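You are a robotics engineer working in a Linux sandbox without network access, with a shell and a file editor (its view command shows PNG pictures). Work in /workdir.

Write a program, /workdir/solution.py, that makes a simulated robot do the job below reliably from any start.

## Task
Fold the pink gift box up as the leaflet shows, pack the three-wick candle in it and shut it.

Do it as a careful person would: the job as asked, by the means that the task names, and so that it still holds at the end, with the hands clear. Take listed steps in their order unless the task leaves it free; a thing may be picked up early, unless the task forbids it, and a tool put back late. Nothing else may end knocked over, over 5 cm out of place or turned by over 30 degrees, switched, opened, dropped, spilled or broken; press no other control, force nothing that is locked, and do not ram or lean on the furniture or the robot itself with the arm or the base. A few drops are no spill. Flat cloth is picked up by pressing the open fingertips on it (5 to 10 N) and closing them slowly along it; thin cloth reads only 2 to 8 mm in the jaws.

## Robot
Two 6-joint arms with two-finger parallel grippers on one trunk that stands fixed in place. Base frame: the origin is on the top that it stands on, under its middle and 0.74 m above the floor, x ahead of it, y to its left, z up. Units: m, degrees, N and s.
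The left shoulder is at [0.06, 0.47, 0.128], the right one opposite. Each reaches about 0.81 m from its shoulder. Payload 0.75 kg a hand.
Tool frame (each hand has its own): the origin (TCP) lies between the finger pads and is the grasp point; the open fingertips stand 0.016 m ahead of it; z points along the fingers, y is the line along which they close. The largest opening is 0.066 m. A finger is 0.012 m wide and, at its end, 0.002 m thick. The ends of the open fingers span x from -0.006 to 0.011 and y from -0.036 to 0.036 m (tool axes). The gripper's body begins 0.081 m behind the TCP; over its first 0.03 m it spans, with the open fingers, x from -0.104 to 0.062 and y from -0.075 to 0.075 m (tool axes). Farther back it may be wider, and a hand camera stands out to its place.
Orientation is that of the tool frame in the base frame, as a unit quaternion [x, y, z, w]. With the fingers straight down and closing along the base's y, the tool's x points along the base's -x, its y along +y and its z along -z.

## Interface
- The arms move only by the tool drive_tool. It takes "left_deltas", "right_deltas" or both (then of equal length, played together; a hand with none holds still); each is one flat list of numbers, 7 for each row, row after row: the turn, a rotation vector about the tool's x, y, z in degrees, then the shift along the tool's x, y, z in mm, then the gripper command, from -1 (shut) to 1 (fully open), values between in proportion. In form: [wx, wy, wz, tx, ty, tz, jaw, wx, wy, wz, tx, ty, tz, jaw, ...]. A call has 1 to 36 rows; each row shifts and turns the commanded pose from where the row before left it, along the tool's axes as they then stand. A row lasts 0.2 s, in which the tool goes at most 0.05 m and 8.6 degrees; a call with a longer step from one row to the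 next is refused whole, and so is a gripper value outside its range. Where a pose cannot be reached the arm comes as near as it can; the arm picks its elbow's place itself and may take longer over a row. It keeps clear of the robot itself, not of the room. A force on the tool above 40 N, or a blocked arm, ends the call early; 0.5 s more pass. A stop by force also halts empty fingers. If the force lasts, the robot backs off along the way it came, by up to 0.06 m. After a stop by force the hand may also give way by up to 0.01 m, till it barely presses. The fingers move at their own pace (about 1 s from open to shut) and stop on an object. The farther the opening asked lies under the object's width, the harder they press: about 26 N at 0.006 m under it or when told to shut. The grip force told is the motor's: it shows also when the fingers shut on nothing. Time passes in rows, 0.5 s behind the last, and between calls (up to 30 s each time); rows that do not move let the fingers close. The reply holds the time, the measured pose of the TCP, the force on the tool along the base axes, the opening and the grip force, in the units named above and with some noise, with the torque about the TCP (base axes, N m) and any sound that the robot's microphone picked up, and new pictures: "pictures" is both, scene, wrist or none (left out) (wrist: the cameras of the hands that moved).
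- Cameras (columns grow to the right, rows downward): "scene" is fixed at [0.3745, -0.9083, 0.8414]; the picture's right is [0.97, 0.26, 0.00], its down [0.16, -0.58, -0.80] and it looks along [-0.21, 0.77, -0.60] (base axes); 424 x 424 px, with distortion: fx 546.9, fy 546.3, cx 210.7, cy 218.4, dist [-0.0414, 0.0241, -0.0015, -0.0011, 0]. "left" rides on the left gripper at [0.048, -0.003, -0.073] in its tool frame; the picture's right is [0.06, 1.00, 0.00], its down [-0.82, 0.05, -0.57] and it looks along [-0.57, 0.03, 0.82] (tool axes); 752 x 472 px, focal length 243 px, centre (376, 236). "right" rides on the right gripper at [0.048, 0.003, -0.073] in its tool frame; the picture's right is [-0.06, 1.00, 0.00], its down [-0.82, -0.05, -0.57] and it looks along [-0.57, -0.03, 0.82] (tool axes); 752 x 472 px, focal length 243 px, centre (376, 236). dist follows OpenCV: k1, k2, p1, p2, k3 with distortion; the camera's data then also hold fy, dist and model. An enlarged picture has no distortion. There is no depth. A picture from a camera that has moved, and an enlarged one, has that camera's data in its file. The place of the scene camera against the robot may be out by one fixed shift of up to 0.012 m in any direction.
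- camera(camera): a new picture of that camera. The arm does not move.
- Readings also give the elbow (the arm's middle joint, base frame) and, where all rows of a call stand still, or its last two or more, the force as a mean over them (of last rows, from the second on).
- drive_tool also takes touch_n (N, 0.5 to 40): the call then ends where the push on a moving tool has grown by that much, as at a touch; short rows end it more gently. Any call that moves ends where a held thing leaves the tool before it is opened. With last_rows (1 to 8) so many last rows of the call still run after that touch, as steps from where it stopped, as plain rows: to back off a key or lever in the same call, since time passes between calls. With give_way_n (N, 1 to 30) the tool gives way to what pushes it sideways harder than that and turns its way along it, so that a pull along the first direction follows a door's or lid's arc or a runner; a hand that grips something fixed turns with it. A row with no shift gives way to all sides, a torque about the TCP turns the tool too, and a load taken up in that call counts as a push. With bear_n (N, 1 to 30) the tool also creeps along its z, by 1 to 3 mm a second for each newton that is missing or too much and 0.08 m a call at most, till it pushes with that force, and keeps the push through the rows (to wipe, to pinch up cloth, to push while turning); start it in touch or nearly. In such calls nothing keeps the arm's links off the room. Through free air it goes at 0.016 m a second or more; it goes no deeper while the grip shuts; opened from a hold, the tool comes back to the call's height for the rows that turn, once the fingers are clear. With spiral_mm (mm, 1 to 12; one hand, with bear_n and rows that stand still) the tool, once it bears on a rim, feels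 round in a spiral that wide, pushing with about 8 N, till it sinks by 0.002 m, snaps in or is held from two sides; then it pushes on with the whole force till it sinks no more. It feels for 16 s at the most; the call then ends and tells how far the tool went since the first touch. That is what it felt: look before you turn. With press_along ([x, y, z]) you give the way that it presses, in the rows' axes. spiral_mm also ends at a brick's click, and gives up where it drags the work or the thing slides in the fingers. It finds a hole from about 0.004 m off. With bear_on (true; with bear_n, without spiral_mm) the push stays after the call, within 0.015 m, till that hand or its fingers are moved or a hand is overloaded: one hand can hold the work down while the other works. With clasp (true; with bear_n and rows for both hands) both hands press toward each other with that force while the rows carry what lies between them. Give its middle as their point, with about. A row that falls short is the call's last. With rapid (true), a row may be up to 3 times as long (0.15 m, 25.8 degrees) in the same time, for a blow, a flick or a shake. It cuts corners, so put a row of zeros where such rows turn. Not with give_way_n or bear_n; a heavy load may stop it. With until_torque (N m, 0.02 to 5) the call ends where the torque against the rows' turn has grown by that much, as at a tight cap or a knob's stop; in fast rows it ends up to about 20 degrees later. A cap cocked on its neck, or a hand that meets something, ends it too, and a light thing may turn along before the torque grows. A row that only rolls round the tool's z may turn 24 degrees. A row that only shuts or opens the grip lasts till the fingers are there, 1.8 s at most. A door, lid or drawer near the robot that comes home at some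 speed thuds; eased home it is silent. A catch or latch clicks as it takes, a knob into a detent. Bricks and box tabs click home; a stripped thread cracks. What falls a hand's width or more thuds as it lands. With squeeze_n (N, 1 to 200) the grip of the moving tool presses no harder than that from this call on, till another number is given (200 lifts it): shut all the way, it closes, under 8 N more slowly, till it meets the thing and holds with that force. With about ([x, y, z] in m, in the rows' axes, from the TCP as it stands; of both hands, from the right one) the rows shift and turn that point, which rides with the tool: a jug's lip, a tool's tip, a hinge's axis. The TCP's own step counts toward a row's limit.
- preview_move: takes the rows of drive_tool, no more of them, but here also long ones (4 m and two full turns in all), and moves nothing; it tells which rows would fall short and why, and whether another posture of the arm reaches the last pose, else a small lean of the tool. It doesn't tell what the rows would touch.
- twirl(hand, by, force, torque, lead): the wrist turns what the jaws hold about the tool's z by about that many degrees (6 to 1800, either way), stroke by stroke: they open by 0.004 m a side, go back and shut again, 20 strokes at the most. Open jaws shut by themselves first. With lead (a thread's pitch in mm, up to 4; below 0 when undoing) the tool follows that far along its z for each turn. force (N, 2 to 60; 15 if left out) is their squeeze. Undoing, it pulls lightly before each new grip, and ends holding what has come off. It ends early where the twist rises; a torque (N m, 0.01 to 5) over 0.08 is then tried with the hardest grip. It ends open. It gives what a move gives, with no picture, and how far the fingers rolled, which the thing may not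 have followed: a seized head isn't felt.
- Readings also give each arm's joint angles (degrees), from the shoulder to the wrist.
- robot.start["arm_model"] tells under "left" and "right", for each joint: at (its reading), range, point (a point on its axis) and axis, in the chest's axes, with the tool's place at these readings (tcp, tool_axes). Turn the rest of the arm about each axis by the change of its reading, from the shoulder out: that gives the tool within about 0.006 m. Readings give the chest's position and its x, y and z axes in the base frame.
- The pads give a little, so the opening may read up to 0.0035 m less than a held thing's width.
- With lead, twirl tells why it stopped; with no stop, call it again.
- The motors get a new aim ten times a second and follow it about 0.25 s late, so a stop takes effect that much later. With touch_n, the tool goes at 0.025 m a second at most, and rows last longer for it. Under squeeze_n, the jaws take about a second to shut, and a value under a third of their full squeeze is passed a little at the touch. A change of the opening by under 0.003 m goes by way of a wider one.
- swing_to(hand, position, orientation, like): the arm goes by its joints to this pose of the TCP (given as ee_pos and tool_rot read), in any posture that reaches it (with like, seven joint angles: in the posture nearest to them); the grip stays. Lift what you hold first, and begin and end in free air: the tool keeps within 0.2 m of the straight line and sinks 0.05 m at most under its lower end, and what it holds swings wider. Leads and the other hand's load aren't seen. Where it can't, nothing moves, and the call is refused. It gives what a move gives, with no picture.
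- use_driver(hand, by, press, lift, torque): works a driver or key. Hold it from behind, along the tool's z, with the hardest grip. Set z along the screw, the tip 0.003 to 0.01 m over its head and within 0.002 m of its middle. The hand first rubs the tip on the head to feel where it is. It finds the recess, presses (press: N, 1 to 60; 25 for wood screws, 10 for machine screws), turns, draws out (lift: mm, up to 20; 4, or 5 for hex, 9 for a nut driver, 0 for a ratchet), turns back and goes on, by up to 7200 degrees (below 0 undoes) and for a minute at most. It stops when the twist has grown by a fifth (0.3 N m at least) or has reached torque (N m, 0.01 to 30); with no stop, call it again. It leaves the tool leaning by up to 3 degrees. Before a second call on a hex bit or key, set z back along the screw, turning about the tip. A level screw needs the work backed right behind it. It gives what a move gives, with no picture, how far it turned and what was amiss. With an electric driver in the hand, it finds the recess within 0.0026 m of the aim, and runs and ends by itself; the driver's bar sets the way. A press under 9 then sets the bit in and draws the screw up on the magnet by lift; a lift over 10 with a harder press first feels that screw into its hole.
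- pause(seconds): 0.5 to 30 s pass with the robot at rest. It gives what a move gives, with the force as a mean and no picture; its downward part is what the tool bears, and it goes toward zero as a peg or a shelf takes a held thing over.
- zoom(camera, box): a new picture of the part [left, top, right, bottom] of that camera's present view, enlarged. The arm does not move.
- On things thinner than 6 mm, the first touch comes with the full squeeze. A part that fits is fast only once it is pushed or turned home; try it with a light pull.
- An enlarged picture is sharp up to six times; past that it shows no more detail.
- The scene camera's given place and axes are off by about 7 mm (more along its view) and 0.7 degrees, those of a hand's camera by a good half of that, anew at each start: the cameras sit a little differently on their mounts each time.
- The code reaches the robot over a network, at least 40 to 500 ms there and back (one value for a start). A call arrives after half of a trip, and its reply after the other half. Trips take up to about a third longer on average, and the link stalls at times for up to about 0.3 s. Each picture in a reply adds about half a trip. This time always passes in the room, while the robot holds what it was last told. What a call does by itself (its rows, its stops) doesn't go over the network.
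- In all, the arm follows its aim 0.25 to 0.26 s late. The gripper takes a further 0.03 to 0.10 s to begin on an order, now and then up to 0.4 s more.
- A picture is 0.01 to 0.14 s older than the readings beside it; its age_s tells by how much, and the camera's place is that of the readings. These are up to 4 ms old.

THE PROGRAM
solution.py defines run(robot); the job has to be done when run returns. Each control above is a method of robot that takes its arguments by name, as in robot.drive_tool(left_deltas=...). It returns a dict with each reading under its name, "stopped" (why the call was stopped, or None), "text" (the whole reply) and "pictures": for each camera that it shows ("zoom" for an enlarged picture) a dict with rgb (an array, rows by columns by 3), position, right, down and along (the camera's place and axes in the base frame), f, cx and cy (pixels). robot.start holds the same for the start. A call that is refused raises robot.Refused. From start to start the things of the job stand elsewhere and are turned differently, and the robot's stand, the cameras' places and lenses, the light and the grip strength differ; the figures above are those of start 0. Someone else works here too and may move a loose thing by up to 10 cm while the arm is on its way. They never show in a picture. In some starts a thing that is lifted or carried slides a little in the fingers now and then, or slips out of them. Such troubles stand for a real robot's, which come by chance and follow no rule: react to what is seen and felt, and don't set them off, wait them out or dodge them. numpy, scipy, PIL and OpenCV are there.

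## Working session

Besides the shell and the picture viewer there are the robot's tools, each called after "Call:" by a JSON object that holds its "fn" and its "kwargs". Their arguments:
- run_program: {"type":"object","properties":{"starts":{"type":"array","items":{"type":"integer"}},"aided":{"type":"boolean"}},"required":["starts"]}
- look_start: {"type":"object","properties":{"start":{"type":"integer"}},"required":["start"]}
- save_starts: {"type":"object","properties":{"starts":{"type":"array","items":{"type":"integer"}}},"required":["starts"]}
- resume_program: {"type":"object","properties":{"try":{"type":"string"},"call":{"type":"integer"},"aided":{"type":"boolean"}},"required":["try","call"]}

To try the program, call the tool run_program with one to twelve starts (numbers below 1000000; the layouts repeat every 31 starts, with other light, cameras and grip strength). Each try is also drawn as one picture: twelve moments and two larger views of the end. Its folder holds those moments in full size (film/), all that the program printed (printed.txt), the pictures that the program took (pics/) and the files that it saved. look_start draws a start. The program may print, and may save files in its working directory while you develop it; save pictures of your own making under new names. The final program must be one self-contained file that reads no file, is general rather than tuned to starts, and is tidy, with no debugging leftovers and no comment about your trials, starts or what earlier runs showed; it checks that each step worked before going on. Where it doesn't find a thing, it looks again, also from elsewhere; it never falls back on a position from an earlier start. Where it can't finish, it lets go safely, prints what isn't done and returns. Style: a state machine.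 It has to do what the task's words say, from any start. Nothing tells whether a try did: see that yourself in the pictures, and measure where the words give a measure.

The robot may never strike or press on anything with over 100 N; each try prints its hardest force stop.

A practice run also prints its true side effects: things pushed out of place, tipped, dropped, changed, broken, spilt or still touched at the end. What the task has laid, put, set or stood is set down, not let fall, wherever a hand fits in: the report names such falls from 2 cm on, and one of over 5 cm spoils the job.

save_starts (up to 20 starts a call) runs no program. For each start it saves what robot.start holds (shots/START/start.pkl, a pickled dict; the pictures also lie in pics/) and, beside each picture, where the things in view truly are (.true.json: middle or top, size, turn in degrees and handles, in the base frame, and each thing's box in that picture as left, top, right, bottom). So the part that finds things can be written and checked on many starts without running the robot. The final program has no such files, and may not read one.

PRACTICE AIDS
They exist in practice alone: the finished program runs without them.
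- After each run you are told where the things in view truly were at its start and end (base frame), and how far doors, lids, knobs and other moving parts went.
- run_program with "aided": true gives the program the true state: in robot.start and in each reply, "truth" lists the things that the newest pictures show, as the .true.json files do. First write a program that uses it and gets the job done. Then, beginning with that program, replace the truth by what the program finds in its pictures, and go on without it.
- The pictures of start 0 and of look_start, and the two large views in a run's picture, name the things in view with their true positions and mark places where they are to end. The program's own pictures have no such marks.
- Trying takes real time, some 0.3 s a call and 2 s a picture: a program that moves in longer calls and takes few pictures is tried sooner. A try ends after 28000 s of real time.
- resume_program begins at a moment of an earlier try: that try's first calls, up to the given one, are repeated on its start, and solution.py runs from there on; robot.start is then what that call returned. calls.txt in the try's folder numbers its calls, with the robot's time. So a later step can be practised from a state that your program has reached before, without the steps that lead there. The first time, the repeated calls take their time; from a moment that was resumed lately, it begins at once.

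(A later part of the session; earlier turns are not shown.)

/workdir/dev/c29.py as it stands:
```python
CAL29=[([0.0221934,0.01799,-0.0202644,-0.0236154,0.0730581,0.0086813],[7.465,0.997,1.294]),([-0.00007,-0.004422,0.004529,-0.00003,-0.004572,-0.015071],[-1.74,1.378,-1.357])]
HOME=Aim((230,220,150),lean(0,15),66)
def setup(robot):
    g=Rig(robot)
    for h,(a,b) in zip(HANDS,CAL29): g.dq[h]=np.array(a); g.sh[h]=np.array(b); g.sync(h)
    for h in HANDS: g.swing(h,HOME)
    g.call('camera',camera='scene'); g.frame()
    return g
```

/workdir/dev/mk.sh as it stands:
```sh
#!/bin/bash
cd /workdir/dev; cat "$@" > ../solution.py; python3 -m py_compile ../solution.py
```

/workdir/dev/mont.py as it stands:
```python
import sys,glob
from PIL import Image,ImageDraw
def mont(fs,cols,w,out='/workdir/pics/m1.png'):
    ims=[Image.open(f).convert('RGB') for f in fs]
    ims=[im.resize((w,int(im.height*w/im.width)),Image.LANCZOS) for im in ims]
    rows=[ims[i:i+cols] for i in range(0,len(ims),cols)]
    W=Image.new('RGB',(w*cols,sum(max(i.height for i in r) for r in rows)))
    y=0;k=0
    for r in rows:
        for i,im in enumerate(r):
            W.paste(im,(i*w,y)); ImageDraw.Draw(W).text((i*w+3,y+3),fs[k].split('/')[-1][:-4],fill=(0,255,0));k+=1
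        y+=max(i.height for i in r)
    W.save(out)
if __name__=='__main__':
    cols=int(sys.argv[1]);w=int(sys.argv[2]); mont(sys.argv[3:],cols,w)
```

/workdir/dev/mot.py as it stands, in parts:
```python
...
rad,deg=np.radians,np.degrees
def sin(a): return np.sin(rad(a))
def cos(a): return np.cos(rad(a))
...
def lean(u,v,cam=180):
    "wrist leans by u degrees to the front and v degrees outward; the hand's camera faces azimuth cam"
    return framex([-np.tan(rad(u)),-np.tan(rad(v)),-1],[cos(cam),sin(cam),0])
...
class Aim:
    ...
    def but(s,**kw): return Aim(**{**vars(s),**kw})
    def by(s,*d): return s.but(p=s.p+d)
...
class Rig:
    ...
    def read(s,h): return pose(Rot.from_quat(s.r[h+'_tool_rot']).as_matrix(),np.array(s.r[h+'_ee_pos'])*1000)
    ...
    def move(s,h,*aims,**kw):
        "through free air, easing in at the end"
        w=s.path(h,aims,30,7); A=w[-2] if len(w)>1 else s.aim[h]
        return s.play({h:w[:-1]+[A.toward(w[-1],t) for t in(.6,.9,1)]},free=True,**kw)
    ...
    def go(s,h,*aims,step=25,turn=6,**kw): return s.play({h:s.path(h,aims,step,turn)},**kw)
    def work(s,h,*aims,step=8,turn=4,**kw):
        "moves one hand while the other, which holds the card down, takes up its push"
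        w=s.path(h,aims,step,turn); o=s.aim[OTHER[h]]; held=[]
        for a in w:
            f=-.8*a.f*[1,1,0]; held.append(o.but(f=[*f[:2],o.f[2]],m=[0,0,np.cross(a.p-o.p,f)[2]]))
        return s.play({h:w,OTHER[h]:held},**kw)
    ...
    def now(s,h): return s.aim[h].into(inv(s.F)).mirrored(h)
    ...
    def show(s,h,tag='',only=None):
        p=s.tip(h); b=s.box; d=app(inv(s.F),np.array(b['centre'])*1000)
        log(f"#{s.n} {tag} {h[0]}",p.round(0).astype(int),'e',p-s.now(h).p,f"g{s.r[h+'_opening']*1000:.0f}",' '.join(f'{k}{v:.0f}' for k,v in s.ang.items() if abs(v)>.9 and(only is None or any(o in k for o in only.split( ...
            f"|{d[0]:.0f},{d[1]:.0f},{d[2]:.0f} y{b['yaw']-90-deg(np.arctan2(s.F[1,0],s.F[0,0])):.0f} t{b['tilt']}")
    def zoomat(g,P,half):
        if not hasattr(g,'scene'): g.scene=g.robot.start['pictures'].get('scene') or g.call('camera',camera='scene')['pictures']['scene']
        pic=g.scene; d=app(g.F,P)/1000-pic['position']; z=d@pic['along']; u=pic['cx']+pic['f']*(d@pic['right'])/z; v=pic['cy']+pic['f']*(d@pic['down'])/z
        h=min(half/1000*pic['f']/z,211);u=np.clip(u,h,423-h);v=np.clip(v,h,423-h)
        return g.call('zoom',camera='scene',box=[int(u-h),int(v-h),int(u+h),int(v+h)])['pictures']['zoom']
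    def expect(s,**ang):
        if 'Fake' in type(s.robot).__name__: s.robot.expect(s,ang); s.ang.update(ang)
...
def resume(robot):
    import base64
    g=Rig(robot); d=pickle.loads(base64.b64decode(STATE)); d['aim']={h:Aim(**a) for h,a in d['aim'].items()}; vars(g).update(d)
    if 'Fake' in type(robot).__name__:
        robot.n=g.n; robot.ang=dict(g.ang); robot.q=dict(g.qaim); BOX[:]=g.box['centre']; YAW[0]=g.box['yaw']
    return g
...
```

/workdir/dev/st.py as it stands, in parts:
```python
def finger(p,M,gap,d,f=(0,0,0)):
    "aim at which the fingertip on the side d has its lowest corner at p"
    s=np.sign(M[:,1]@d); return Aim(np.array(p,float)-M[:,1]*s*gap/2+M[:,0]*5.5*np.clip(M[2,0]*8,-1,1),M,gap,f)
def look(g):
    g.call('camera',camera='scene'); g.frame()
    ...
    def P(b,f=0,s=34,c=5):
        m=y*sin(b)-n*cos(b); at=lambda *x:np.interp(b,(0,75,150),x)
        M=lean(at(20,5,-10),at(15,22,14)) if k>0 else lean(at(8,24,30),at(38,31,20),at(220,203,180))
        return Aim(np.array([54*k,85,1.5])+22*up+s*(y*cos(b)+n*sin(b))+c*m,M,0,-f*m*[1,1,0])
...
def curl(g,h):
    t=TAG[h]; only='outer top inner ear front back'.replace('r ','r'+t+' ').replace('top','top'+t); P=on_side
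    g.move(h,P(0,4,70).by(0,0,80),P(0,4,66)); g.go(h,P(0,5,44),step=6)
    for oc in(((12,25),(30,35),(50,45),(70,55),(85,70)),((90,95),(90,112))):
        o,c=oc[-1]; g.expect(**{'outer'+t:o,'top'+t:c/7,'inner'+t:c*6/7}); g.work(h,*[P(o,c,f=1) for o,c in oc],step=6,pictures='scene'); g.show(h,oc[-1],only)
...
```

```bash
cd /workdir/dev; cat lg.sh; ./lg.sh | tail -60; ls ../runs/048_start29/pics | tail -30
```

```text
#!/bin/bash
cd /workdir; d=$(ls -d runs/* | tail -1); cat $d/log.txt | sed 's/  */ /g; s/\[ /[/g'; tail -5 $d/printed.txt
#22 top r [-78 97 18] e [-4.4 0.3 -0.9] g55 bearR45 |2,-2,2 y-2 t0
#25 free r [-75 110 64] e [-1.6 0. -3.6] g66 bearR18 |0,0,2 y0 t0
STOPPED stopped in row 6 (right hand): the force on the tool passed its limit at 40 N (the reading
#32 under r [-70 119 15] e [0. 0. 0.] g33 bearR18 |1,1,2 y0 t0
#33 in r [-77 96 12] e [0.7 0.8 1.7] g20 bearR32 |0,0,2 y0 t0
#34 pinch r [-77 95 12] e [0.6 0.6 1.9] g2 bearR45 |-1,1,2 y0 t0
#37 slid r [-76 95 14] e [2.3 0.4 4. ] g2 bearR45 |1,1,3 y-0 t0
#39 (15, 30, 45, 60, 75, 90, 105, 120, 130) r [-42 101 23] e [0.4 3.5 1. ] g2 bearR-21 back127 |3,-2,2 y-0 t0
#40 142 r [-40 101 22] e [-0.5 3.4 1.9] g2 bearR-28 back138 |3,-2,2 y-0 t0
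#41 153 r [-39 100 21] e [-2.6 4. 2.9] g2 fearR1 outerR1 bearR-33 back144 |3,-2,3 y-0 t1
#43 slid r [-53 98 28] e [1.1 -1.1 4.3] g2 fearR2 outerR2 topR1 bearR-10 back83 lid1 |-19,15,13 y12 t5
#45 free r [-69 143 90] e [1.2 0.9 5.5] g30 fearR2 topR1 bearR-6 back78 |0,0,2 y0 t0
#51 level 1.7 -1.0 r [73 108 2] e [-1.3 -0.3 -0.4] g64 fearR1 topR1 bearR-6 back78 |0,0,2 y0 t0
#53 shut r [72 105 1] e [-2.1 0.3 -0. ] g58 fearR1 topR1 bearR-6 back78 |0,0,2 y0 t0
#54 top r [72 98 18] e [-2.4 1.1 -0.4] g54 fearR46 topR1 bearR-6 back77 |0,1,2 y-1 t0
#57 free r [74 111 60] e [-1.5 0.7 -7.1] g66 fearR19 topR1 bearR-6 back77 |-0,0,2 y0 t0
#64 under r [75 115 15] e [1.7 4.3 1.1] g32 fearR19 bearL-4 topR1 bearR-6 back77 |0,1,2 y0 t0
#65 in r [79 97 11] e [0.7 1.8 0.8] g20 fearR28 bearL-4 topR1 bearR-6 back77 |0,1,2 y0 t0
#66 pinch r [78 92 11] e [-0.3 -2.5 0.6] g2 fearR43 bearL-4 topR1 bearR-6 back77 |0,1,2 y0 t0
#70 (15, 30, 45, 60, 75, 90, 105, 120, 130) r [42 99 22] e [-0.4 0.6 0.2] g2 fearR-21 front130 bearL-4 topR1 bearR-6 back74 |-4,-4,2 y3 t0
#71 142 r [39 98 20] e [0.1 0.9 0.1] g2 fearL-6 fearR-27 front141 bearL-4 topR1 bearR-6 back74 |-4,-4,2 y3 t0
#72 153 r [39 98 19] e [3.1 1.8 1. ] g4 fearL-16 fearR-29 front144 bearL-4 outerR1 topR1 bearR-6 back74 |-5,-4,2 y3 t0
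#74 slid r [55 97 27] e [0.9 -2.3 2.4] g2 fearL-4 front89 bearL-4 outerR3 topR4 bearR-6 back73 |3,5,17 y-1 t7
#76 free r [55 141 84] e [-1.2 -1.2 -1.1] g30 fearL-4 front81 bearL-4 topR1 bearR-6 back73 |0,0,2 y0 t0
#82 level 1.6 -0.3 l [13 172 2] e [-1.7 -0.3 -1. ] g64 topR1 |0,0,2 y0 t0
#84 shut l [13 171 1] e [-1.8 1.5 -0.1] g61 topL1 topR1 |1,0,2 y1 t0
#85 top l [10 159 14] e [-5. -1.6 -6.9] g38 topR1 |-2,4,2 y0 t0
#88 free l [15 171 67] e [1.1 -1.5 -0.6] g66 topL1 topR1 |-0,0,2 y0 t0
#93 shut l [14 171 1] e [-1.4 2.4 0. ] g62 topL1 topR1 |-2,2,2 y0 t0
#94 top l [13 162 20] e [-2.3 1.3 -0.9] g58 innerL45 topL5 topR1 |-2,1,2 y0 t0
#97 free l [17 171 68] e [0.8 -1.9 0.3] g66 innerL19 topL1 topR1 |0,0,2 y0 t0
#104 level 1.4 -1.1 r [14 173 2] e [-0.8 0.6 -0.5] g64 innerL19 topL1 topR1 |0,0,2 y0 t0
#106 shut r [14 172 0] e [-1.1 2.8 0.1] g61 innerL19 topL1 topR1 |0,0,2 y0 t0
#107 top r [14 162 21] e [-1.4 1.8 0.2] g57 innerL19 topL1 topR6 innerR43 |1,1,2 y-1 t0
#110 free r [16 172 63] e [-0.1 -1. -4. ] g66 innerL19 topL1 topR1 innerR17 |0,0,2 y0 t0
#118 (0, 30, 60, 90) [1.1 -4.1 -7. ] r [23 90 27] e [-0.7 0.1 -1.9] g0 fearL-4 fearR85 front88 bearL-4 bearR-6 back72 |0,0,2 y0 t0
#119 (115, 135, 150) [-0.5 2.3 9.4] r [37 59 26] e [0.1 1.3 -0.4] g0 fearL-4 fearR148 front71 bearL-4 bearR-6 back72 |-0,1,2 y0 t0
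#121 free r [32 130 75] e [1. -0.6 -2.2] g0 fearL-4 fearR77 front70 bearL-4 bearR-6 back72 |-0,1,2 y0 t0
#123 (0, 30, 60, 90) [-0.5 1.1 1.2] r [-27 89 32] e [1.1 -0.6 -0.6] g0 fearL-4 fearR77 front70 bearL-4 bearR79 back75 |1,5,2 y-1 t0
#124 (115, 135, 150) [-0.9 1.3 0.6] r [-41 57 28] e [-0.9 -1.5 -0.7] g0 fearL-4 fearR77 front70 bearL-4 bearR140 back66 |1,5,2 y-1 t0
#126 free r [-33 129 80] e [2.3 -1.7 -1. ] g0 fearL-4 fearR77 front70 bearL-4 bearR73 back66 |1,5,2 y-1 t0
#135 (0, 30, 60, 90) [2. -5.3 -11.2] l [29 90 32] e [-0.8 -0.2 -1.4] g0 fearL86 fearR77 front88 bearL-4 bearR73 back66 |-0,-0,2 y0 t0
#136 (115, 135, 150) [0.1 0.6 3.7] l [42 60 31] e [0.4 1.9 1.1] g0 fearL147 fearR77 front69 bearL-4 bearR73 back66 |-0,-0,2 y0 t0
#138 free l [38 132 80] e [1. 1.5 -1.1] g0 fearL76 fearR77 front68 bearL-4 bearR73 back66 |-0,-0,2 y0 t0
#140 (0, 30, 60, 90) [-1. 1.6 2.2] l [-33 90 35] e [-1.6 0.1 -0.6] g0 fearL76 fearR77 front68 bearL80 bearR73 back66 |0,-3,2 y1 t0
#141 (115, 135, 150) [-0.8 0.9 0.6] l [-46 57 30] e [-2.8 -1.5 -0.1] g0 fearL76 fearR77 front68 bearL147 bearR73 back62 |0,-3,2 y1 t0
#143 free l [-39 130 83] e [-0.5 -0.4 0.8] g0 fearL76 fearR77 front68 bearL76 bearR73 back62 |0,-3,2 y1 t0
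#145 push l [-15 110 110] e [0.3 1.9 -2.2] g0 innerL19 topL1 fearL76 fearR77 front68 bearL76 topR1 innerR17 wingL36 bearR73 back93 lid8 |0,-3,2 y1 t0
#147 free l [-71 163 122] e [-1.1 -2.1 1.8] g0 innerL19 topL1 fearL76 fearR77 front68 bearL76 topR1 innerR17 wingL16 bearR73 back78 lid1 |0,-3,2 y1 t0
#149 push l [59 54 33] e [3.5 -0.6 -6.5] g0 innerL19 fearL76 fearR77 front90 bearL76 topR1 innerR17 wingL16 bearR72 back78 lid1 |-1,-3,2 y3 t0
#151 free l [96 121 93] e [1.3 1.2 -7.1] g0 innerL19 fearL76 fearR77 front81 bearL76 topR1 innerR17 wingL16 bearR72 back78 lid1 |-1,-3,2 y3 t0
#154 (85, 70) l [-1 71 76] e [-0. 0.2 -0.8] g26 innerL42 topL12 outerL90 fearL90 front77 bearL91 back74 |-1,-4,2 y3 t0
#155 (90, 112) l [-1 82 46] e [0.2 1.2 -1.5] g60 innerL97 topL17 outerL90 fearL90 front77 bearL90 back74 |-1,-4,2 y3 t0
#156 130 l [-2 83 37] e [-0.4 0.9 -1.7] g52 innerL118 topL16 outerL89 fearL89 front77 bearL89 back74 |-1,-4,2 y3 t0
#157 142 l [-3 79 34] e [-1.6 -2.5 1.3] g42 innerL123 topL15 outerL90 fearL90 front77 bearL90 back74 |-1,-4,2 y3 t0
#158 154 l [-3 75 32] e [-1.7 -6.4 4.7] g33 innerL122 topL20 outerL90 fearL90 front77 bearL90 back74 |-1,-4,2 y3 t0
#159 166 l [-4 73 30] e [-2.2 -9.8 6.7] g25 innerL121 topL25 outerL90 fearL90 front77 bearL89 back74 |-1,-4,2 y3 t0
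#160 178 l [-3 74 29] e [-2. -10.8 9. ] g22 innerL120 topL30 outerL90 fearL89 front77 bearL89 back75 |-1,-4,2 y3 t0
#161 180 l [-3 75 29] e [-1.8 -9.9 9.4] g20 innerL118 topL36 outerL90 fearL89 front77 bearL89 back76 |-1,-4,2 y3 t0
#163 free l [0 87 104] e [1. 1.9 -6.4] g40 innerL69 topL17 outerL50 fearL76 front78 bearL76 back77 |-1,-4,2 y3 t0
157_scene.json
157_scene.png
159_scene.json
159_scene.png
161_scene.json
161_scene.png
163_scene.json
163_scene.png
165_scene.json
165_scene.png
168_scene.json
168_scene.png
169_scene.json
169_scene.png
170_scene.json
170_scene.png
171_scene.json
171_scene.png
172_scene.json
172_scene.png
173_scene.json
173_scene.png
174_scene.json
174_scene.png
175_scene.json
175_scene.png
176_zoom.json
176_zoom.png
177_scene.json
177_scene.png
```

```bash
cd /workdir/dev; python3 mont.py 3 500 ../runs/048_start29/pics/{165_scene,169_scene,171_scene,175_scene,176_zoom,177_scene}.png; ls ../pics/m1.png pics/m1.png 2>/dev/null
```

```text
../pics/m1.png
```

View /workdir/pics/m1.png

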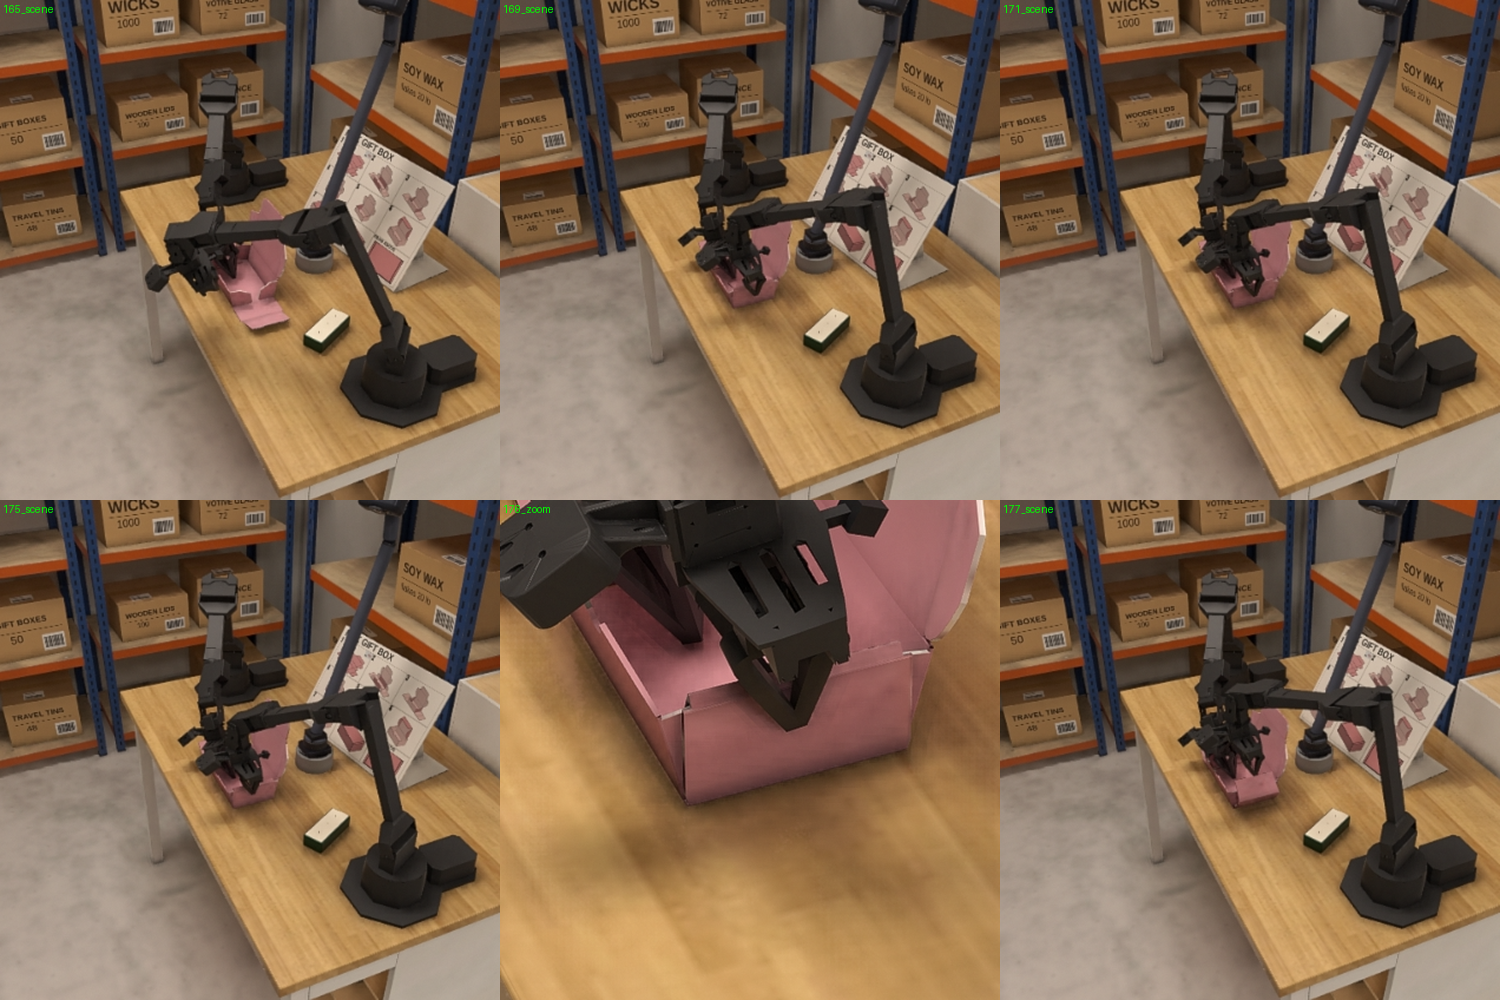

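```bash
cd /workdir/dev; cat rs.py; cat dr.sh; tail -22 ../runs/048_start29/calls.txt | cut -c1-110; cat dry.py
```

```text
"rs.py try call files... : build solution.py with the rig's state of that call"
import sys,pickle,base64,glob,subprocess
d=glob.glob(f'/workdir/runs/{sys.argv[1]}*')[0]; f=open(d+'/snaps.pkl','rb'); S={}
while True:
    try: x=pickle.load(f); S[x['n']]=x
    except EOFError: break
n=int(sys.argv[2]); k=max(i for i in S if i<=n); x=S[k]; x['n']=n
open('/workdir/dev/state.py','w').write(f"STATE={base64.b64encode(pickle.dumps(x))!r}\n")
subprocess.run(['/workdir/dev/mk.sh',*sys.argv[3:],'state.py']); print(d.split('/')[-1],n,'from snap',k)
python3 /workdir/dev/dry.py "$@" | sed -E 's/ [lr]:shank\/[a-zA-Z]+=-?[0-4]\b//g' | grep -vE "^#[0-9]+ line [0-9]+ [a-z_<>]+$"
144 296.1 s drive_tool
145 300.2 s drive_tool
146 302.2 s drive_tool
147 303.6 s drive_tool
148 307.4 s drive_tool
149 309.2 s drive_tool
150 310.9 s drive_tool
151 312.6 s drive_tool
152 315.5 s drive_tool
153 317.2 s drive_tool
154 324.6 s drive_tool
155 327.1 s drive_tool
156 328.4 s drive_tool
157 329.7 s drive_tool
158 331.0 s drive_tool
159 332.3 s drive_tool
160 333.6 s drive_tool
161 335.6 s drive_tool
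162 336.0 s zoom
163 339.9 s drive_tool
164 342.1 s drive_tool
165 344.5 s drive_tool
"""dry run of solution.py: python3 dry.py [call numbers to draw]"""
import sys,os,itertools
os.chdir('/tmp'); exec(open('/workdir/solution.py').read())
from scipy.spatial import ConvexHull
def bx(x,y,z): return np.array(list(itertools.product(x,y,z)),float)
def pieces(g):
    P={'rail':bx((-17,20),(-75,75),(-73,-100)),'cam':bx((20,62),(-12,12),(-71,-92)),'motor':bx((-38,28),(-30,30),(-100,-132)),
       'd405':np.array([(x,y,z) for y in(-25,25) for x,z in((-102,-95),(-113,-118),(-72,-138),(-38,-132),(-38,-114),(-58,-114))],float),'wrist':bx((-40,20),(-32,32),(-132,-220))}
    for s in(1,-1): P['f+' if s>0 else 'f-']=np.vstack([bx(x,(s*(g/2+a),s*(g/2+b)),(z,)) for x,a,b,z in(((-1,10),0,1.5,16),((-19,20),5,24,-36),((-25,28),7,26,-52),((-18,20),7,26,-73))])
    return P
_c={}
def model(g):
    g=round(g)
    if g not in _c:
        o={}
        for k,V in pieces(g).items():
            H=ConvexHull(V); E={tuple(sorted((t[i],t[i-1]))) for t in H.simplices for i in range(3)}
            S=np.vstack([np.linspace(V[a],V[b],int(np.linalg.norm(V[a]-V[b])/8)+2) for a,b in E]); o[k]=(V,H.equations,S,H.simplices)
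        _c[g]=o
    return _c[g]
def fill(line):
    c=np.array(line,'f4'); lo=c.min(0); hi=c.max(0); G=[p for p in itertools.product(np.arange(lo[0],hi[0],5),np.arange(lo[1],hi[1],5)) if cv2.pointPolygonTest(c,(float(p[0]),float(p[1])),False)>0]
    E=np.vstack([np.linspace(a,b,int(np.linalg.norm(a-b)/3)+2) for a,b in zip(c,np.roll(c,1,0))]); Q=np.vstack([E]+([G] if G else [])); return np.c_[Q,np.full(len(Q),1.5)]
PTS={k:fill(v[3]) for k,v in PANELS.items()}
def dist(eq,P): return (P@eq[:,:3].T+eq[:,3]).max(1).min()
def draw(st,F,ang,views=((0,20),(90,10),(0,90)),c=(0,0,70),sc=.95,n=480):
    tris=[]
    for k,T in folded(ang).items(): tris.append((app(T,np.c_[PANELS[k][3],np.full(len(PANELS[k][3]),1.5)]),(230,150,170)))
    for h,(T,g) in st.items():
        for k,(V,eq,S,sx) in model(g).items():
            W=app(inv(F)@T,V); tris+=[(W[t],(90,140,220) if h==L else (110,200,110)) for t in sx]
    out=[]
    for az,el in views:
        d=np.array([cos(az)*cos(el),sin(az)*cos(el),sin(el)]); r=np.array([-sin(az),cos(az),0]); up=np.cross(d,r); im=np.full((n,n,3),255,'u1'); zb=np.full((n,n),-1e9); Y,X=np.mgrid[:n,:n]
        for W,col in tris:
            Q=np.c_[(W-c)@r*sc+n/2,n/2-(W-c)@up*sc,W@d]; m=np.zeros((n,n),'u1'); cv2.fillPoly(m,[Q[:,:2].round().astype('i4')],1); m=m>0
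            if not m.any(): continue
            a=np.linalg.lstsq(np.c_[Q[:,:2],np.ones(len(Q))],Q[:,2],rcond=None)[0]; z=np.clip(a[0]*X[m]+a[1]*Y[m]+a[2],Q[:,2].min(),Q[:,2].max()); N=np.linalg.svd(W-W.mean(0))[2][2]
            ok=z>zb[m]; ys,xs=Y[m][ok],X[m][ok]; zb[ys,xs]=z[ok]; im[ys,xs]=np.array(col)*(.5+.5*abs(N@unit(d+up*.7+r*.4)))
        out.append(im)
    return np.hstack(out)
class Fake:
    class Refused(Exception): pass
    def __init__(s):
        s.start=pickle.load(open('/workdir/shots/29/start.pkl','rb')); s.ang={}; s.n=0; s.ims=[]; s.g=None; s.t=0
        s.q={h:canon(h,s.start[h+'_joint angles']) for h in HANDS}; s.gap={h:66 for h in HANDS}
    def expect(s,g,ang): s.ang.update(ang)
    def reply(s):
        s.n+=1; r={'text':'','stopped':None,'t':s.t,'pictures':{'scene':s.start['pictures']['scene'],'zoom':None},'truth':[{'name':'pink gift box','centre':BOX,'yaw':YAW[0],'tilt':0},{'name':'three-wick candle','centre':[.108,.269,.017],'yaw':28}]}
        for h in HANDS:
            q=s.q[h]; T=fk(h,q); a=deg(q); k=-SIDE[h]
            r.update({h+'_ee_pos':T[:3,3]/1000,h+'_tool_rot':Rot.from_matrix(T[:3,:3]).as_quat(),h+'_joint angles':[k*a[0],a[1],0,a[2],k*a[3],a[4],k*a[5]],h+'_opening':(s.gap[h] if s.gap[h]!=40 else 59)/1000})
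        return r
    def swing_to(s,hand,like,**k): s.q[hand]=canon(hand,like); s.t+=2.5; print('  swing',hand,deg(s.q[hand]).round()) if (s.q[hand]<LO).any() or (s.q[hand]>HI).any() or 'q' in sys.argv else 0; return s.reply()
    def camera(s,**k): return s.reply()
    zoom=pause=camera
    def drive_tool(s,**k):
        for h in HANDS:
            D=np.reshape(k.get(h+'_deltas',[]),(-1,7))
            if len(D) and(np.linalg.norm(D[:,:3],axis=1).max()>8.6 or np.linalg.norm(D[:,3:6],axis=1).max()>50): print('ROW TOO LONG',s.n+1,np.linalg.norm(D[:,:3],axis=1).max(),np.linalg.norm(D[:,3:6],axis=1).max())
        s.t+=.2*max(len(k.get(h+'_deltas',[]))/7 for h in HANDS)+.9
        return s.reply()
BOX=[.222,-.014,.002];YAW=[90]
fake=Fake(); _play=Rig.play
def play(g,ways,**kw):
    n=max(len(w) for w in ways.values()); bad={}; qa=dict(g.qaim); n0=fake.n
    def note(k,v,lim):
        if v<lim: bad[k]=min(v,bad.get(k,1e9))
    for i in range(n):
        A={h:ways[h][min(i,len(ways[h])-1)] if h in ways else g.aim[h] for h in HANDS}; T={h:A[h].T() for h in HANDS}; Mo={h:model(A[h].gap) for h in HANDS}
        for h in ways:
            q=ik(h,T[h],qa[h]); note(h[0]+':jump',-deg(abs(q-qa[h]).max()),-14); qa[h]=q
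            for j in range(6): note(f'{h[0]}:lim{j}',deg(min(q[j]-LO[j],HI[j]-q[j])),8)
            note(h[0]+':elbow',-deg(q[2]),-152); note(h[0]+':straight',deg(q[2]),40); note(h[0]+':sing',abs(deg(q[4])),12)
            for k,(V,eq,S,_) in Mo[h].items():
                if k[0]!='f': note(f'{h[0]}:{k}/table',app(T[h],V)[:,2].min(),12)
            for k,(V,eq,S,_) in Mo[h].items():
                W=app(T[h],S); note(f'{h[0]}:{k}/mast',(np.hypot(W[:,0],W[:,1])-np.where(W[:,2]<90,55,30)).min(),20)
        D=inv(T[L])@T[R]
        if np.linalg.norm(D[:3,3])<330:
            for a,(_,eq,_,_) in Mo[L].items():
                for b,(_,_,S,_) in Mo[R].items(): note(f'L{a}/R{b}',dist(eq,app(D,S)),15)
        if i==n-1:
            B=folded(fake.ang)
            for h in HANDS:
                for p,Q in PTS.items():
                    Q=app(inv(T[h])@g.F@B[p],Q)
                    for k,(V,eq,S,_) in Mo[h].items():
                        if k[0]=='f': note(f'{h[0]}:shank/{p}',dist(eq,np.vstack([Q[Q[:,2]<4],[999,0,0]]))-1.5,1)
                        else: note(f'{h[0]}:{k}/{p}',dist(eq,Q)-1.5,8)
    r=_play(g,ways,**kw); BOX[:2]=g.F[:2,3]/1000; YAW[0]=90+deg(np.arctan2(g.F[1,0],g.F[0,0]))
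    for h in ways: fake.q[h]=g.qaim[h]; fake.gap[h]=g.aim[h].gap
    g.r.update(fake.reply()); fake.n-=1
    if bad: print(f'#{fake.n} line {sys._getframe(2).f_lineno} {sys._getframe(2).f_code.co_name}',' '.join(f'{k}={v:.0f}' for k,v in bad.items()))
    if any(n0<int(a)<=fake.n for a in sys.argv[1:] if a.isdigit()): fake.ims.append(draw({h:(T[h],A[h].gap) for h in HANDS},g.F,fake.ang))
    return r
Rig.play=play
if __name__=='__main__':
    run(fake); print('calls',fake.n,'time',round(fake.t))
    if fake.ims: cv2.imwrite('/workdir/pics/m1.png',np.vstack(fake.ims)[...,::-1])
```

```bash
cd /workdir/dev; cat > e16.py <<'EOF'
def on_side(o,t,i,r,fn=0,ft=0,gap=None):
    a=o+t+i; v=88.3+53*cos(o)+6.8*cos(o+t)+r*cos(a)+2*sin(a); w=1.5+53*sin(o)+6.8*sin(o+t)+r*sin(a)-2*cos(a)
    gap=np.interp(a,(85,125),(0,36)) if gap is None else gap
    return finger((4,v,w),lean(np.interp(a,(60,160),(22,8)),np.interp(a,(20,70,120,165,215),(40,36,22,12,0))),gap,(0,-1,0),(0,-fn*sin(a)+ft*cos(a),fn*cos(a)+ft*sin(a)))
def side(g,h):
    T=TAG[h]; only='outer top inner ear front back'.replace('r ','r'+T+' ').replace('top','top'+T); P=on_side
    X=lambda o,t,i,*_:g.expect(**{'outer'+T:o,'top'+T:t,'inner'+T:i})
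    g.move(h,P(0,1,3,70).by(0,0,80),P(0,1,3,66)); g.go(h,P(0,1,4,44),step=6)
    for w in(((12,4,21,38,1),(30,6,25,32,1),(50,7,27,24,1),(70,8,28,17,1),(86,9,29,13,1)),((90,25,35,12,3,1),),((90,45,45,12,4,2),),((90,65,55,12,4,2),),((90,80,60,14,4,3),),((90,90,70,18,3,4),)):
        X(*w[-1]); g.work(h,*[P(*x) for x in w],step=6 if len(w)>1 else 3,pictures='scene'); g.show(h,w[-1],only)
    for i,r,gap in((75,30,24),(82,36,14),(90,38,6),(90,38,0)):
        X(90,90,i); a=P(90,90,i,r,0,2,gap=max(gap,12)); g.go(h,a.but(gap=gap),step=5,pictures='scene'); g.show(h,(i,r,gap),only)
    g.zoomat((0,88*SIDE[h],40),110)
    a=g.now(h).but(gap=40,f=np.zeros(3)); g.go(h,a,a.by(0,0,90),step=14,pictures='scene'); g.show(h,'free',only)
def run(robot):
    g=resume(robot); look(g); g.expect(**g.ang); g.show(L); side(g,L)
EOF
python3 rs.py 048 151 mot.py geo.py c29.py st.py e16.py; ./dr.sh
```

```text
048_start29 151 from snap 151
#162 line 332 side Lrail/Rrail=14 l:shank/fearL=-5
#163 line 332 side l:shank/fearL=-6
calls 166 time 27
```

Call:
{"fn": "resume_program", "kwargs": {"try": "048_start29", "call": 151, "aided": true}}

```text
start 29: the program ran to its end; ended at 339 s after 15 calls; force stops 3, the hardest at 42 N; side effects: none; picture: runs/049_start29/film.png
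truly, at the start (base frame, m): pink gift box middle [0.222, -0.014, 0.002], turned 89.0 degrees; three-wick candle middle [0.108, 0.269, 0.017], turned 28.0 degrees; pink gift box inside top [0.218, -0.014, 0.003], turned 89.0 degrees; pink gift box left front ear middle [0.3, -0.123, 0.002], turned to -0.0 degrees (shut 90.0, open 0.0); pink gift box front wall middle [0.302, -0.014, 0.002], turned to 0.0 degrees (shut 90.0, open 0.0); pink gift box left outer wall middle [0.22, -0.129, 0.002], turned to -0.0 degrees (shut 90.0, open 0.0); pink gift box left wall top middle [0.22, -0.158, 0.002], turned to 0.0 degrees (shut 90.0, open 0.0); pink gift box right front ear middle [0.302, 0.094, 0.002], turned to -0.0 degrees (shut 90.0, open 0.0); pink gift box left inner wall middle [0.22, -0.188, 0.002], turned to 0.0 degrees (shut 90.0, open 0.0); pink gift box left back ear middle [0.141, -0.121, 0.002], turned to 0.0 degrees (shut 90.0, open 0.0); pink gift box right outer wall middle [0.223, 0.101, 0.002], turned to -0.0 degrees (shut 90.0, open 0.0); pink gift box back wall middle [0.141, -0.013, 0.002], turned to -0.0 degrees (shut 90.0, open 0.0); pink gift box right inner wall middle [0.223, 0.161, 0.002], turned to 0.0 degrees (shut 90.0, open 0.0); pink gift box right wall top middle [0.223, 0.131, 0.002], turned to 0.0 degrees (shut 90.0, open 0.0); pink gift box right back ear middle [0.143, 0.096, 0.002], turned to 0.0 degrees (shut 90.0, open 0.0); pink gift box left lid wing middle [0.06, -0.108, 0.002], turned to 0.0 degrees (shut 90.0, open 0.0)
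truly, at the end (base frame, m): pink gift box middle [0.188, 0.097, 0.002], turned 140.0 degrees; three-wick candle middle [0.099, 0.296, 0.017], turned 11.0 degrees; pink gift box inside top [0.185, 0.094, 0.003], turned 140.0 degrees; pink gift box left back ear middle [0.23, -0.021, 0.025], turned to 3.5 degrees (shut 90.0, open 0.0); pink gift box left lid wing middle [0.195, -0.043, 0.096], turned to -1.5 degrees (shut 90.0, open 0.0); pink gift box left outer wall middle [0.276, 0.023, 0.002], turned to 0.7 degrees (shut 90.0, open 0.0); pink gift box left wall top middle [0.299, 0.004, 0.002], turned to 1.0 degrees (shut 90.0, open 0.0); pink gift box left inner wall middle [0.321, -0.015, 0.003], turned to 0.7 degrees (shut 90.0, open 0.0); pink gift box back wall middle [0.146, 0.047, 0.025], turned to 63.9 degrees (shut 90.0, open 0.0); pink gift box lid middle [0.123, 0.02, 0.096], turned to -1.2 degrees (shut 90.0, open 0.0); pink gift box tuck flap middle [0.1, -0.007, 0.163], turned to -0.0 degrees (shut 90.0, open 0.0); pink gift box left front ear middle [0.322, 0.088, 0.002], turned to 1.1 degrees (shut 90.0, open 0.0); pink gift box right lid wing middle [0.049, 0.082, 0.097], turned to 0.2 degrees (shut 90.0, open 0.0); pink gift box front wall middle [0.24, 0.159, 0.002], turned to 1.0 degrees (shut 90.0, open 0.0); pink gift box right back ear middle [0.062, 0.117, 0.024], turned to -2.7 degrees (shut 90.0, open 0.0); pink gift box right outer wall middle [0.1, 0.172, 0.002], turned to 0.2 degrees (shut 90.0, open 0.0)
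truly, parts that move: pink gift box left front ear turns from 90 (shut) to 0 (open) degrees: -0 at the start, -0.5 to 1.8 on the way, 1.1 at the end; pink gift box front wall turns from 90 (shut) to 0 (open) degrees: 0 at the start, -0.1 to 1.1 on the way, 1 at the end; pink gift box left outer wall turns from 90 (shut) to 0 (open) degrees: -0 at the start, -6.5 to 2.8 on the way, 0.7 at the end; pink gift box left wall top turns from 90 (shut) to 0 (open) degrees: 0 at the start, -0.5 to 5.6 on the way, 1 at the end; pink gift box right front ear turns from 90 (shut) to 0 (open) degrees: -0 at the start, -0 to 1.5 on the way, 1.2 at the end; pink gift box left inner wall turns from 90 (shut) to 0 (open) degrees: 0 at the start, 0 to 0.8 on the way, 0.7 at the end; pink gift box left back ear turns from 90 (shut) to 0 (open) degrees: 0 at the start, -28.3 to 44.3 on the way, 3.5 at the end; pink gift box right outer wall turns from 90 (shut) to 0 (open) degrees: -0 at the start, -0.2 to 1.7 on the way, 0.2 at the end
```

```bash
cd /workdir/dev; ./lg.sh | tail -30
```

```text
#152 l [100 -86 95] e [0.6 0.9 -5.1] g0 innerL19 fearL1 fearR1 front1 bearL-3 topR1 bearR4 back64 wingR-2 lid-1 |0,0,2 y0 t1
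#155 (86, 9, 29, 13, 1) l [-18 64 167] e [-17.1 -38.8 99.2] g35 fearL1 front1 bearL-3 back64 |-1,-1,3 y-1 t1
#156 (90, 25, 35, 12, 3, 1) l [-16 49 163] e [-15. -44.9 98.6] g35 fearL1 front1 bearL-3 back64 |-1,0,3 y-1 t1
#157 (90, 45, 45, 12, 4, 2) l [-15 43 156] e [-13.7 -46.3 97. ] g35 fearL1 front1 bearL-3 back64 |-2,-0,2 y-1 t1
#158 (90, 65, 55, 12, 4, 2) l [-16 48 150] e [-14.8 -40.7 96.3] g35 fearL1 front1 bearL-3 back64 |-2,-0,2 y-1 t0
#159 (90, 80, 60, 14, 4, 3) l [-14 53 141] e [-12.5 -36.3 94.2] g35 fearL1 front1 bearL-3 back64 |-2,-0,2 y-1 t0
#160 (90, 90, 70, 18, 3, 4) l [-14 56 134] e [-12.7 -35.7 95.4] g35 fearL1 front1 bearL-3 back64 |-2,-0,2 y-1 t0
#161 (75, 30, 24) l [-20 38 126] e [-18.3 -46.1 99.4] g24 fearL1 front1 bearL-3 back64 |-2,-0,2 y-1 t0
#162 (82, 36, 14) l [-17 39 118] e [-15.4 -42.8 97.6] g14 fearL1 front1 bearL-3 back64 |-2,-0,2 y-1 t0
#163 (90, 38, 6) l [-17 42 114] e [-15.4 -43.5 96.5] g6 fearL1 front1 bearL-3 back64 |-2,-0,2 y-1 t0
#164 (90, 38, 0) l [-17 42 114] e [-15.3 -43.2 96.4] g0 fearL1 front1 bearL-3 back64 |-2,-0,2 y-1 t0
#166 free l [-17 41 203] e [-15.6 -44.8 95.6] g40 fearL1 front1 bearL-3 back64 |-2,-0,2 y-1 t0
```

```bash
cd /workdir/dev; head -25 ../runs/048_start29/log.txt | cut -c1-200; grep -i stop ../runs/048_start29/calls.txt ../runs/049_start29/calls.txt | head; ls ../runs/048_start29 ../runs/049_start29; python3 - <<'EOF'
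import pickle,numpy as np
np.set_printoptions(precision=0,suppress=True)
exec(open('/workdir/dev/mot.py').read())
f=open('/workdir/runs/048_start29/snaps.pkl','rb')
while True:
    try: x=pickle.load(f)
    except EOFError: break
    if 14<=x['n']<=36: print(x['n'],deg(x['qs'][R]).round(),deg(x['qs'][L]).round())
EOF
```

```text
#19 level 1.7 -1.0 r [-76 108   2] e [-2.2  0.1 -0.2] g64  |0,0,2 y0 t0
#21 shut r [-76 105   0] e [-2.   0.3 -0.3] g58  |1,-1,2 y0 t0
#22 top r [-78  97  18] e [-4.4  0.3 -0.9] g55 bearR45 |2,-2,2 y-2 t0
#25 free r [-75 110  64] e [-1.6  0.  -3.6] g66 bearR18 |0,0,2 y0 t0
STOPPED stopped in row 6 (right hand): the force on the tool passed its limit at 40 N (the reading
#32 under r [-70 119  15] e [0. 0. 0.] g33 bearR18 |1,1,2 y0 t0
#33 in r [-77  96  12] e [0.7 0.8 1.7] g20 bearR32 |0,0,2 y0 t0
#34 pinch r [-77  95  12] e [0.6 0.6 1.9] g2 bearR45 |-1,1,2 y0 t0
#37 slid r [-76  95  14] e [2.3 0.4 4. ] g2 bearR45 |1,1,3 y-0 t0
#39 (15, 30, 45, 60, 75, 90, 105, 120, 130) r [-42 101  23] e [0.4 3.5 1. ] g2 bearR-21 back127 |3,-2,2 y-0 t0
#40 142 r [-40 101  22] e [-0.5  3.4  1.9] g2 bearR-28 back138 |3,-2,2 y-0 t0
#41 153 r [-39 100  21] e [-2.6  4.   2.9] g2 fearR1 outerR1 bearR-33 back144 |3,-2,3 y-0 t1
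#43 slid r [-53  98  28] e [ 1.1 -1.1  4.3] g2 fearR2 outerR2 topR1 bearR-10 back83 lid1 |-19,15,13 y12 t5
#45 free r [-69 143  90] e [1.2 0.9 5.5] g30 fearR2 topR1 bearR-6 back78 |0,0,2 y0 t0
#51 level 1.7 -1.0 r [ 73 108   2] e [-1.3 -0.3 -0.4] g64 fearR1 topR1 bearR-6 back78 |0,0,2 y0 t0
#53 shut r [ 72 105   1] e [-2.1  0.3 -0. ] g58 fearR1 topR1 bearR-6 back78 |0,0,2 y0 t0
#54 top r [72 98 18] e [-2.4  1.1 -0.4] g54 fearR46 topR1 bearR-6 back77 |0,1,2 y-1 t0
#57 free r [ 74 111  60] e [-1.5  0.7 -7.1] g66 fearR19 topR1 bearR-6 back77 |-0,0,2 y0 t0
#64 under r [ 75 115  15] e [1.7 4.3 1.1] g32 fearR19 bearL-4 topR1 bearR-6 back77 |0,1,2 y0 t0
#65 in r [79 97 11] e [0.7 1.8 0.8] g20 fearR28 bearL-4 topR1 bearR-6 back77 |0,1,2 y0 t0
#66 pinch r [78 92 11] e [-0.3 -2.5  0.6] g2 fearR43 bearL-4 topR1 bearR-6 back77 |0,1,2 y0 t0
#70 (15, 30, 45, 60, 75, 90, 105, 120, 130) r [42 99 22] e [-0.4  0.6  0.2] g2 fearR-21 front130 bearL-4 topR1 bearR-6 back74 |-4,-4,2 y3 t0
#71 142 r [39 98 20] e [0.1 0.9 0.1] g2 fearL-6 fearR-27 front141 bearL-4 topR1 bearR-6 back74 |-4,-4,2 y3 t0
#72 153 r [39 98 19] e [3.1 1.8 1. ] g4 fearL-16 fearR-29 front144 bearL-4 outerR1 topR1 bearR-6 back74 |-5,-4,2 y3 t0
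#74 slid r [55 97 27] e [ 0.9 -2.3  2.4] g2 fearL-4 front89 bearL-4 outerR3 topR4 bearR-6 back73 |3,5,17 y-1 t7
../runs/048_start29:
calls.txt
film
film.png
log.txt
pics
printed.txt
snaps.pkl
solution.py

../runs/049_start29:
calls.txt
film
film.png
log.txt
pics
printed.txt
snaps.pkl
solution.py
14 [ 58.  11. 106.   6.  64.  16.] [ -71.  -19.  128.   -5.   56. -107.]
15 [ 58.  15. 112.   7.  52.  15.] [ -71.  -19.  128.   -5.   55. -107.]
16 [ 58.  16. 112.   7.  52.  15.] [ -71.  -19.  128.   -5.   55. -107.]
17 [ 58.  16. 112.   7.  52.  15.] [ -71.  -19.  128.   -5.   55. -107.]
18 [ 62.  16. 109.  -1.  55.  24.] [ -71.  -19.  128.   -5.   55. -107.]
19 [ 62.  17. 110.  -1.  54.  23.] [ -71.  -19.  128.   -5.   55. -107.]
20 [ 60.  17. 111.   2.  53.  19.] [ -71.  -19.  128.   -5.   55. -107.]
21 [ 61.  16. 111.   3.  52.  19.] [ -71.  -19.  128.   -5.   55. -107.]
22 [ 77.  30.  93. -26.  83.  50.] [ -71.  -19.  128.   -5.   55. -107.]
23 [ 78.  30.  92. -29.  84.  49.] [ -71.  -19.  128.   -5.   55. -107.]
24 [ 67.  14. 102. -10.  70.  31.] [ -71.  -19.  129.   -5.   55. -107.]
26 [  33.   -1.  140. -101.  -43.  -56.] [ -71.  -19.  129.   -5.   55. -107.]
27 [  33.   -1.  140. -101.  -42.  -56.] [ -71.    5.  106.   -0.   41. -148.]
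28 [  33.   -1.  140. -101.  -43.  -56.] [ -71.   20.  107.   -1.   24. -147.]
29 [  33.   -1.  140. -101.  -43.  -56.] [ -71.   21.  108.    0.   22. -148.]
31 [ 35.   8. 143. -85. -41. -76.] [ -71.   21.  108.   -0.   22. -147.]
32 [ 40.   9. 143. -77. -38. -78.] [ -71.   21.  108.    0.   22. -148.]
33 [ 46.   9. 144. -72. -36. -80.] [ -71.   21.  108.    0.   22. -148.]
34 [ 46.   9. 144. -71. -36. -80.] [ -71.   21.  108.    0.   22. -148.]
35 [ 46.   9. 144. -71. -36. -80.] [ -71.   19.  106.   -0.   23. -147.]
36 [ 46.   9. 144. -71. -36. -80.] [ -65.  -23.  136.   -4.   35. -139.]
```

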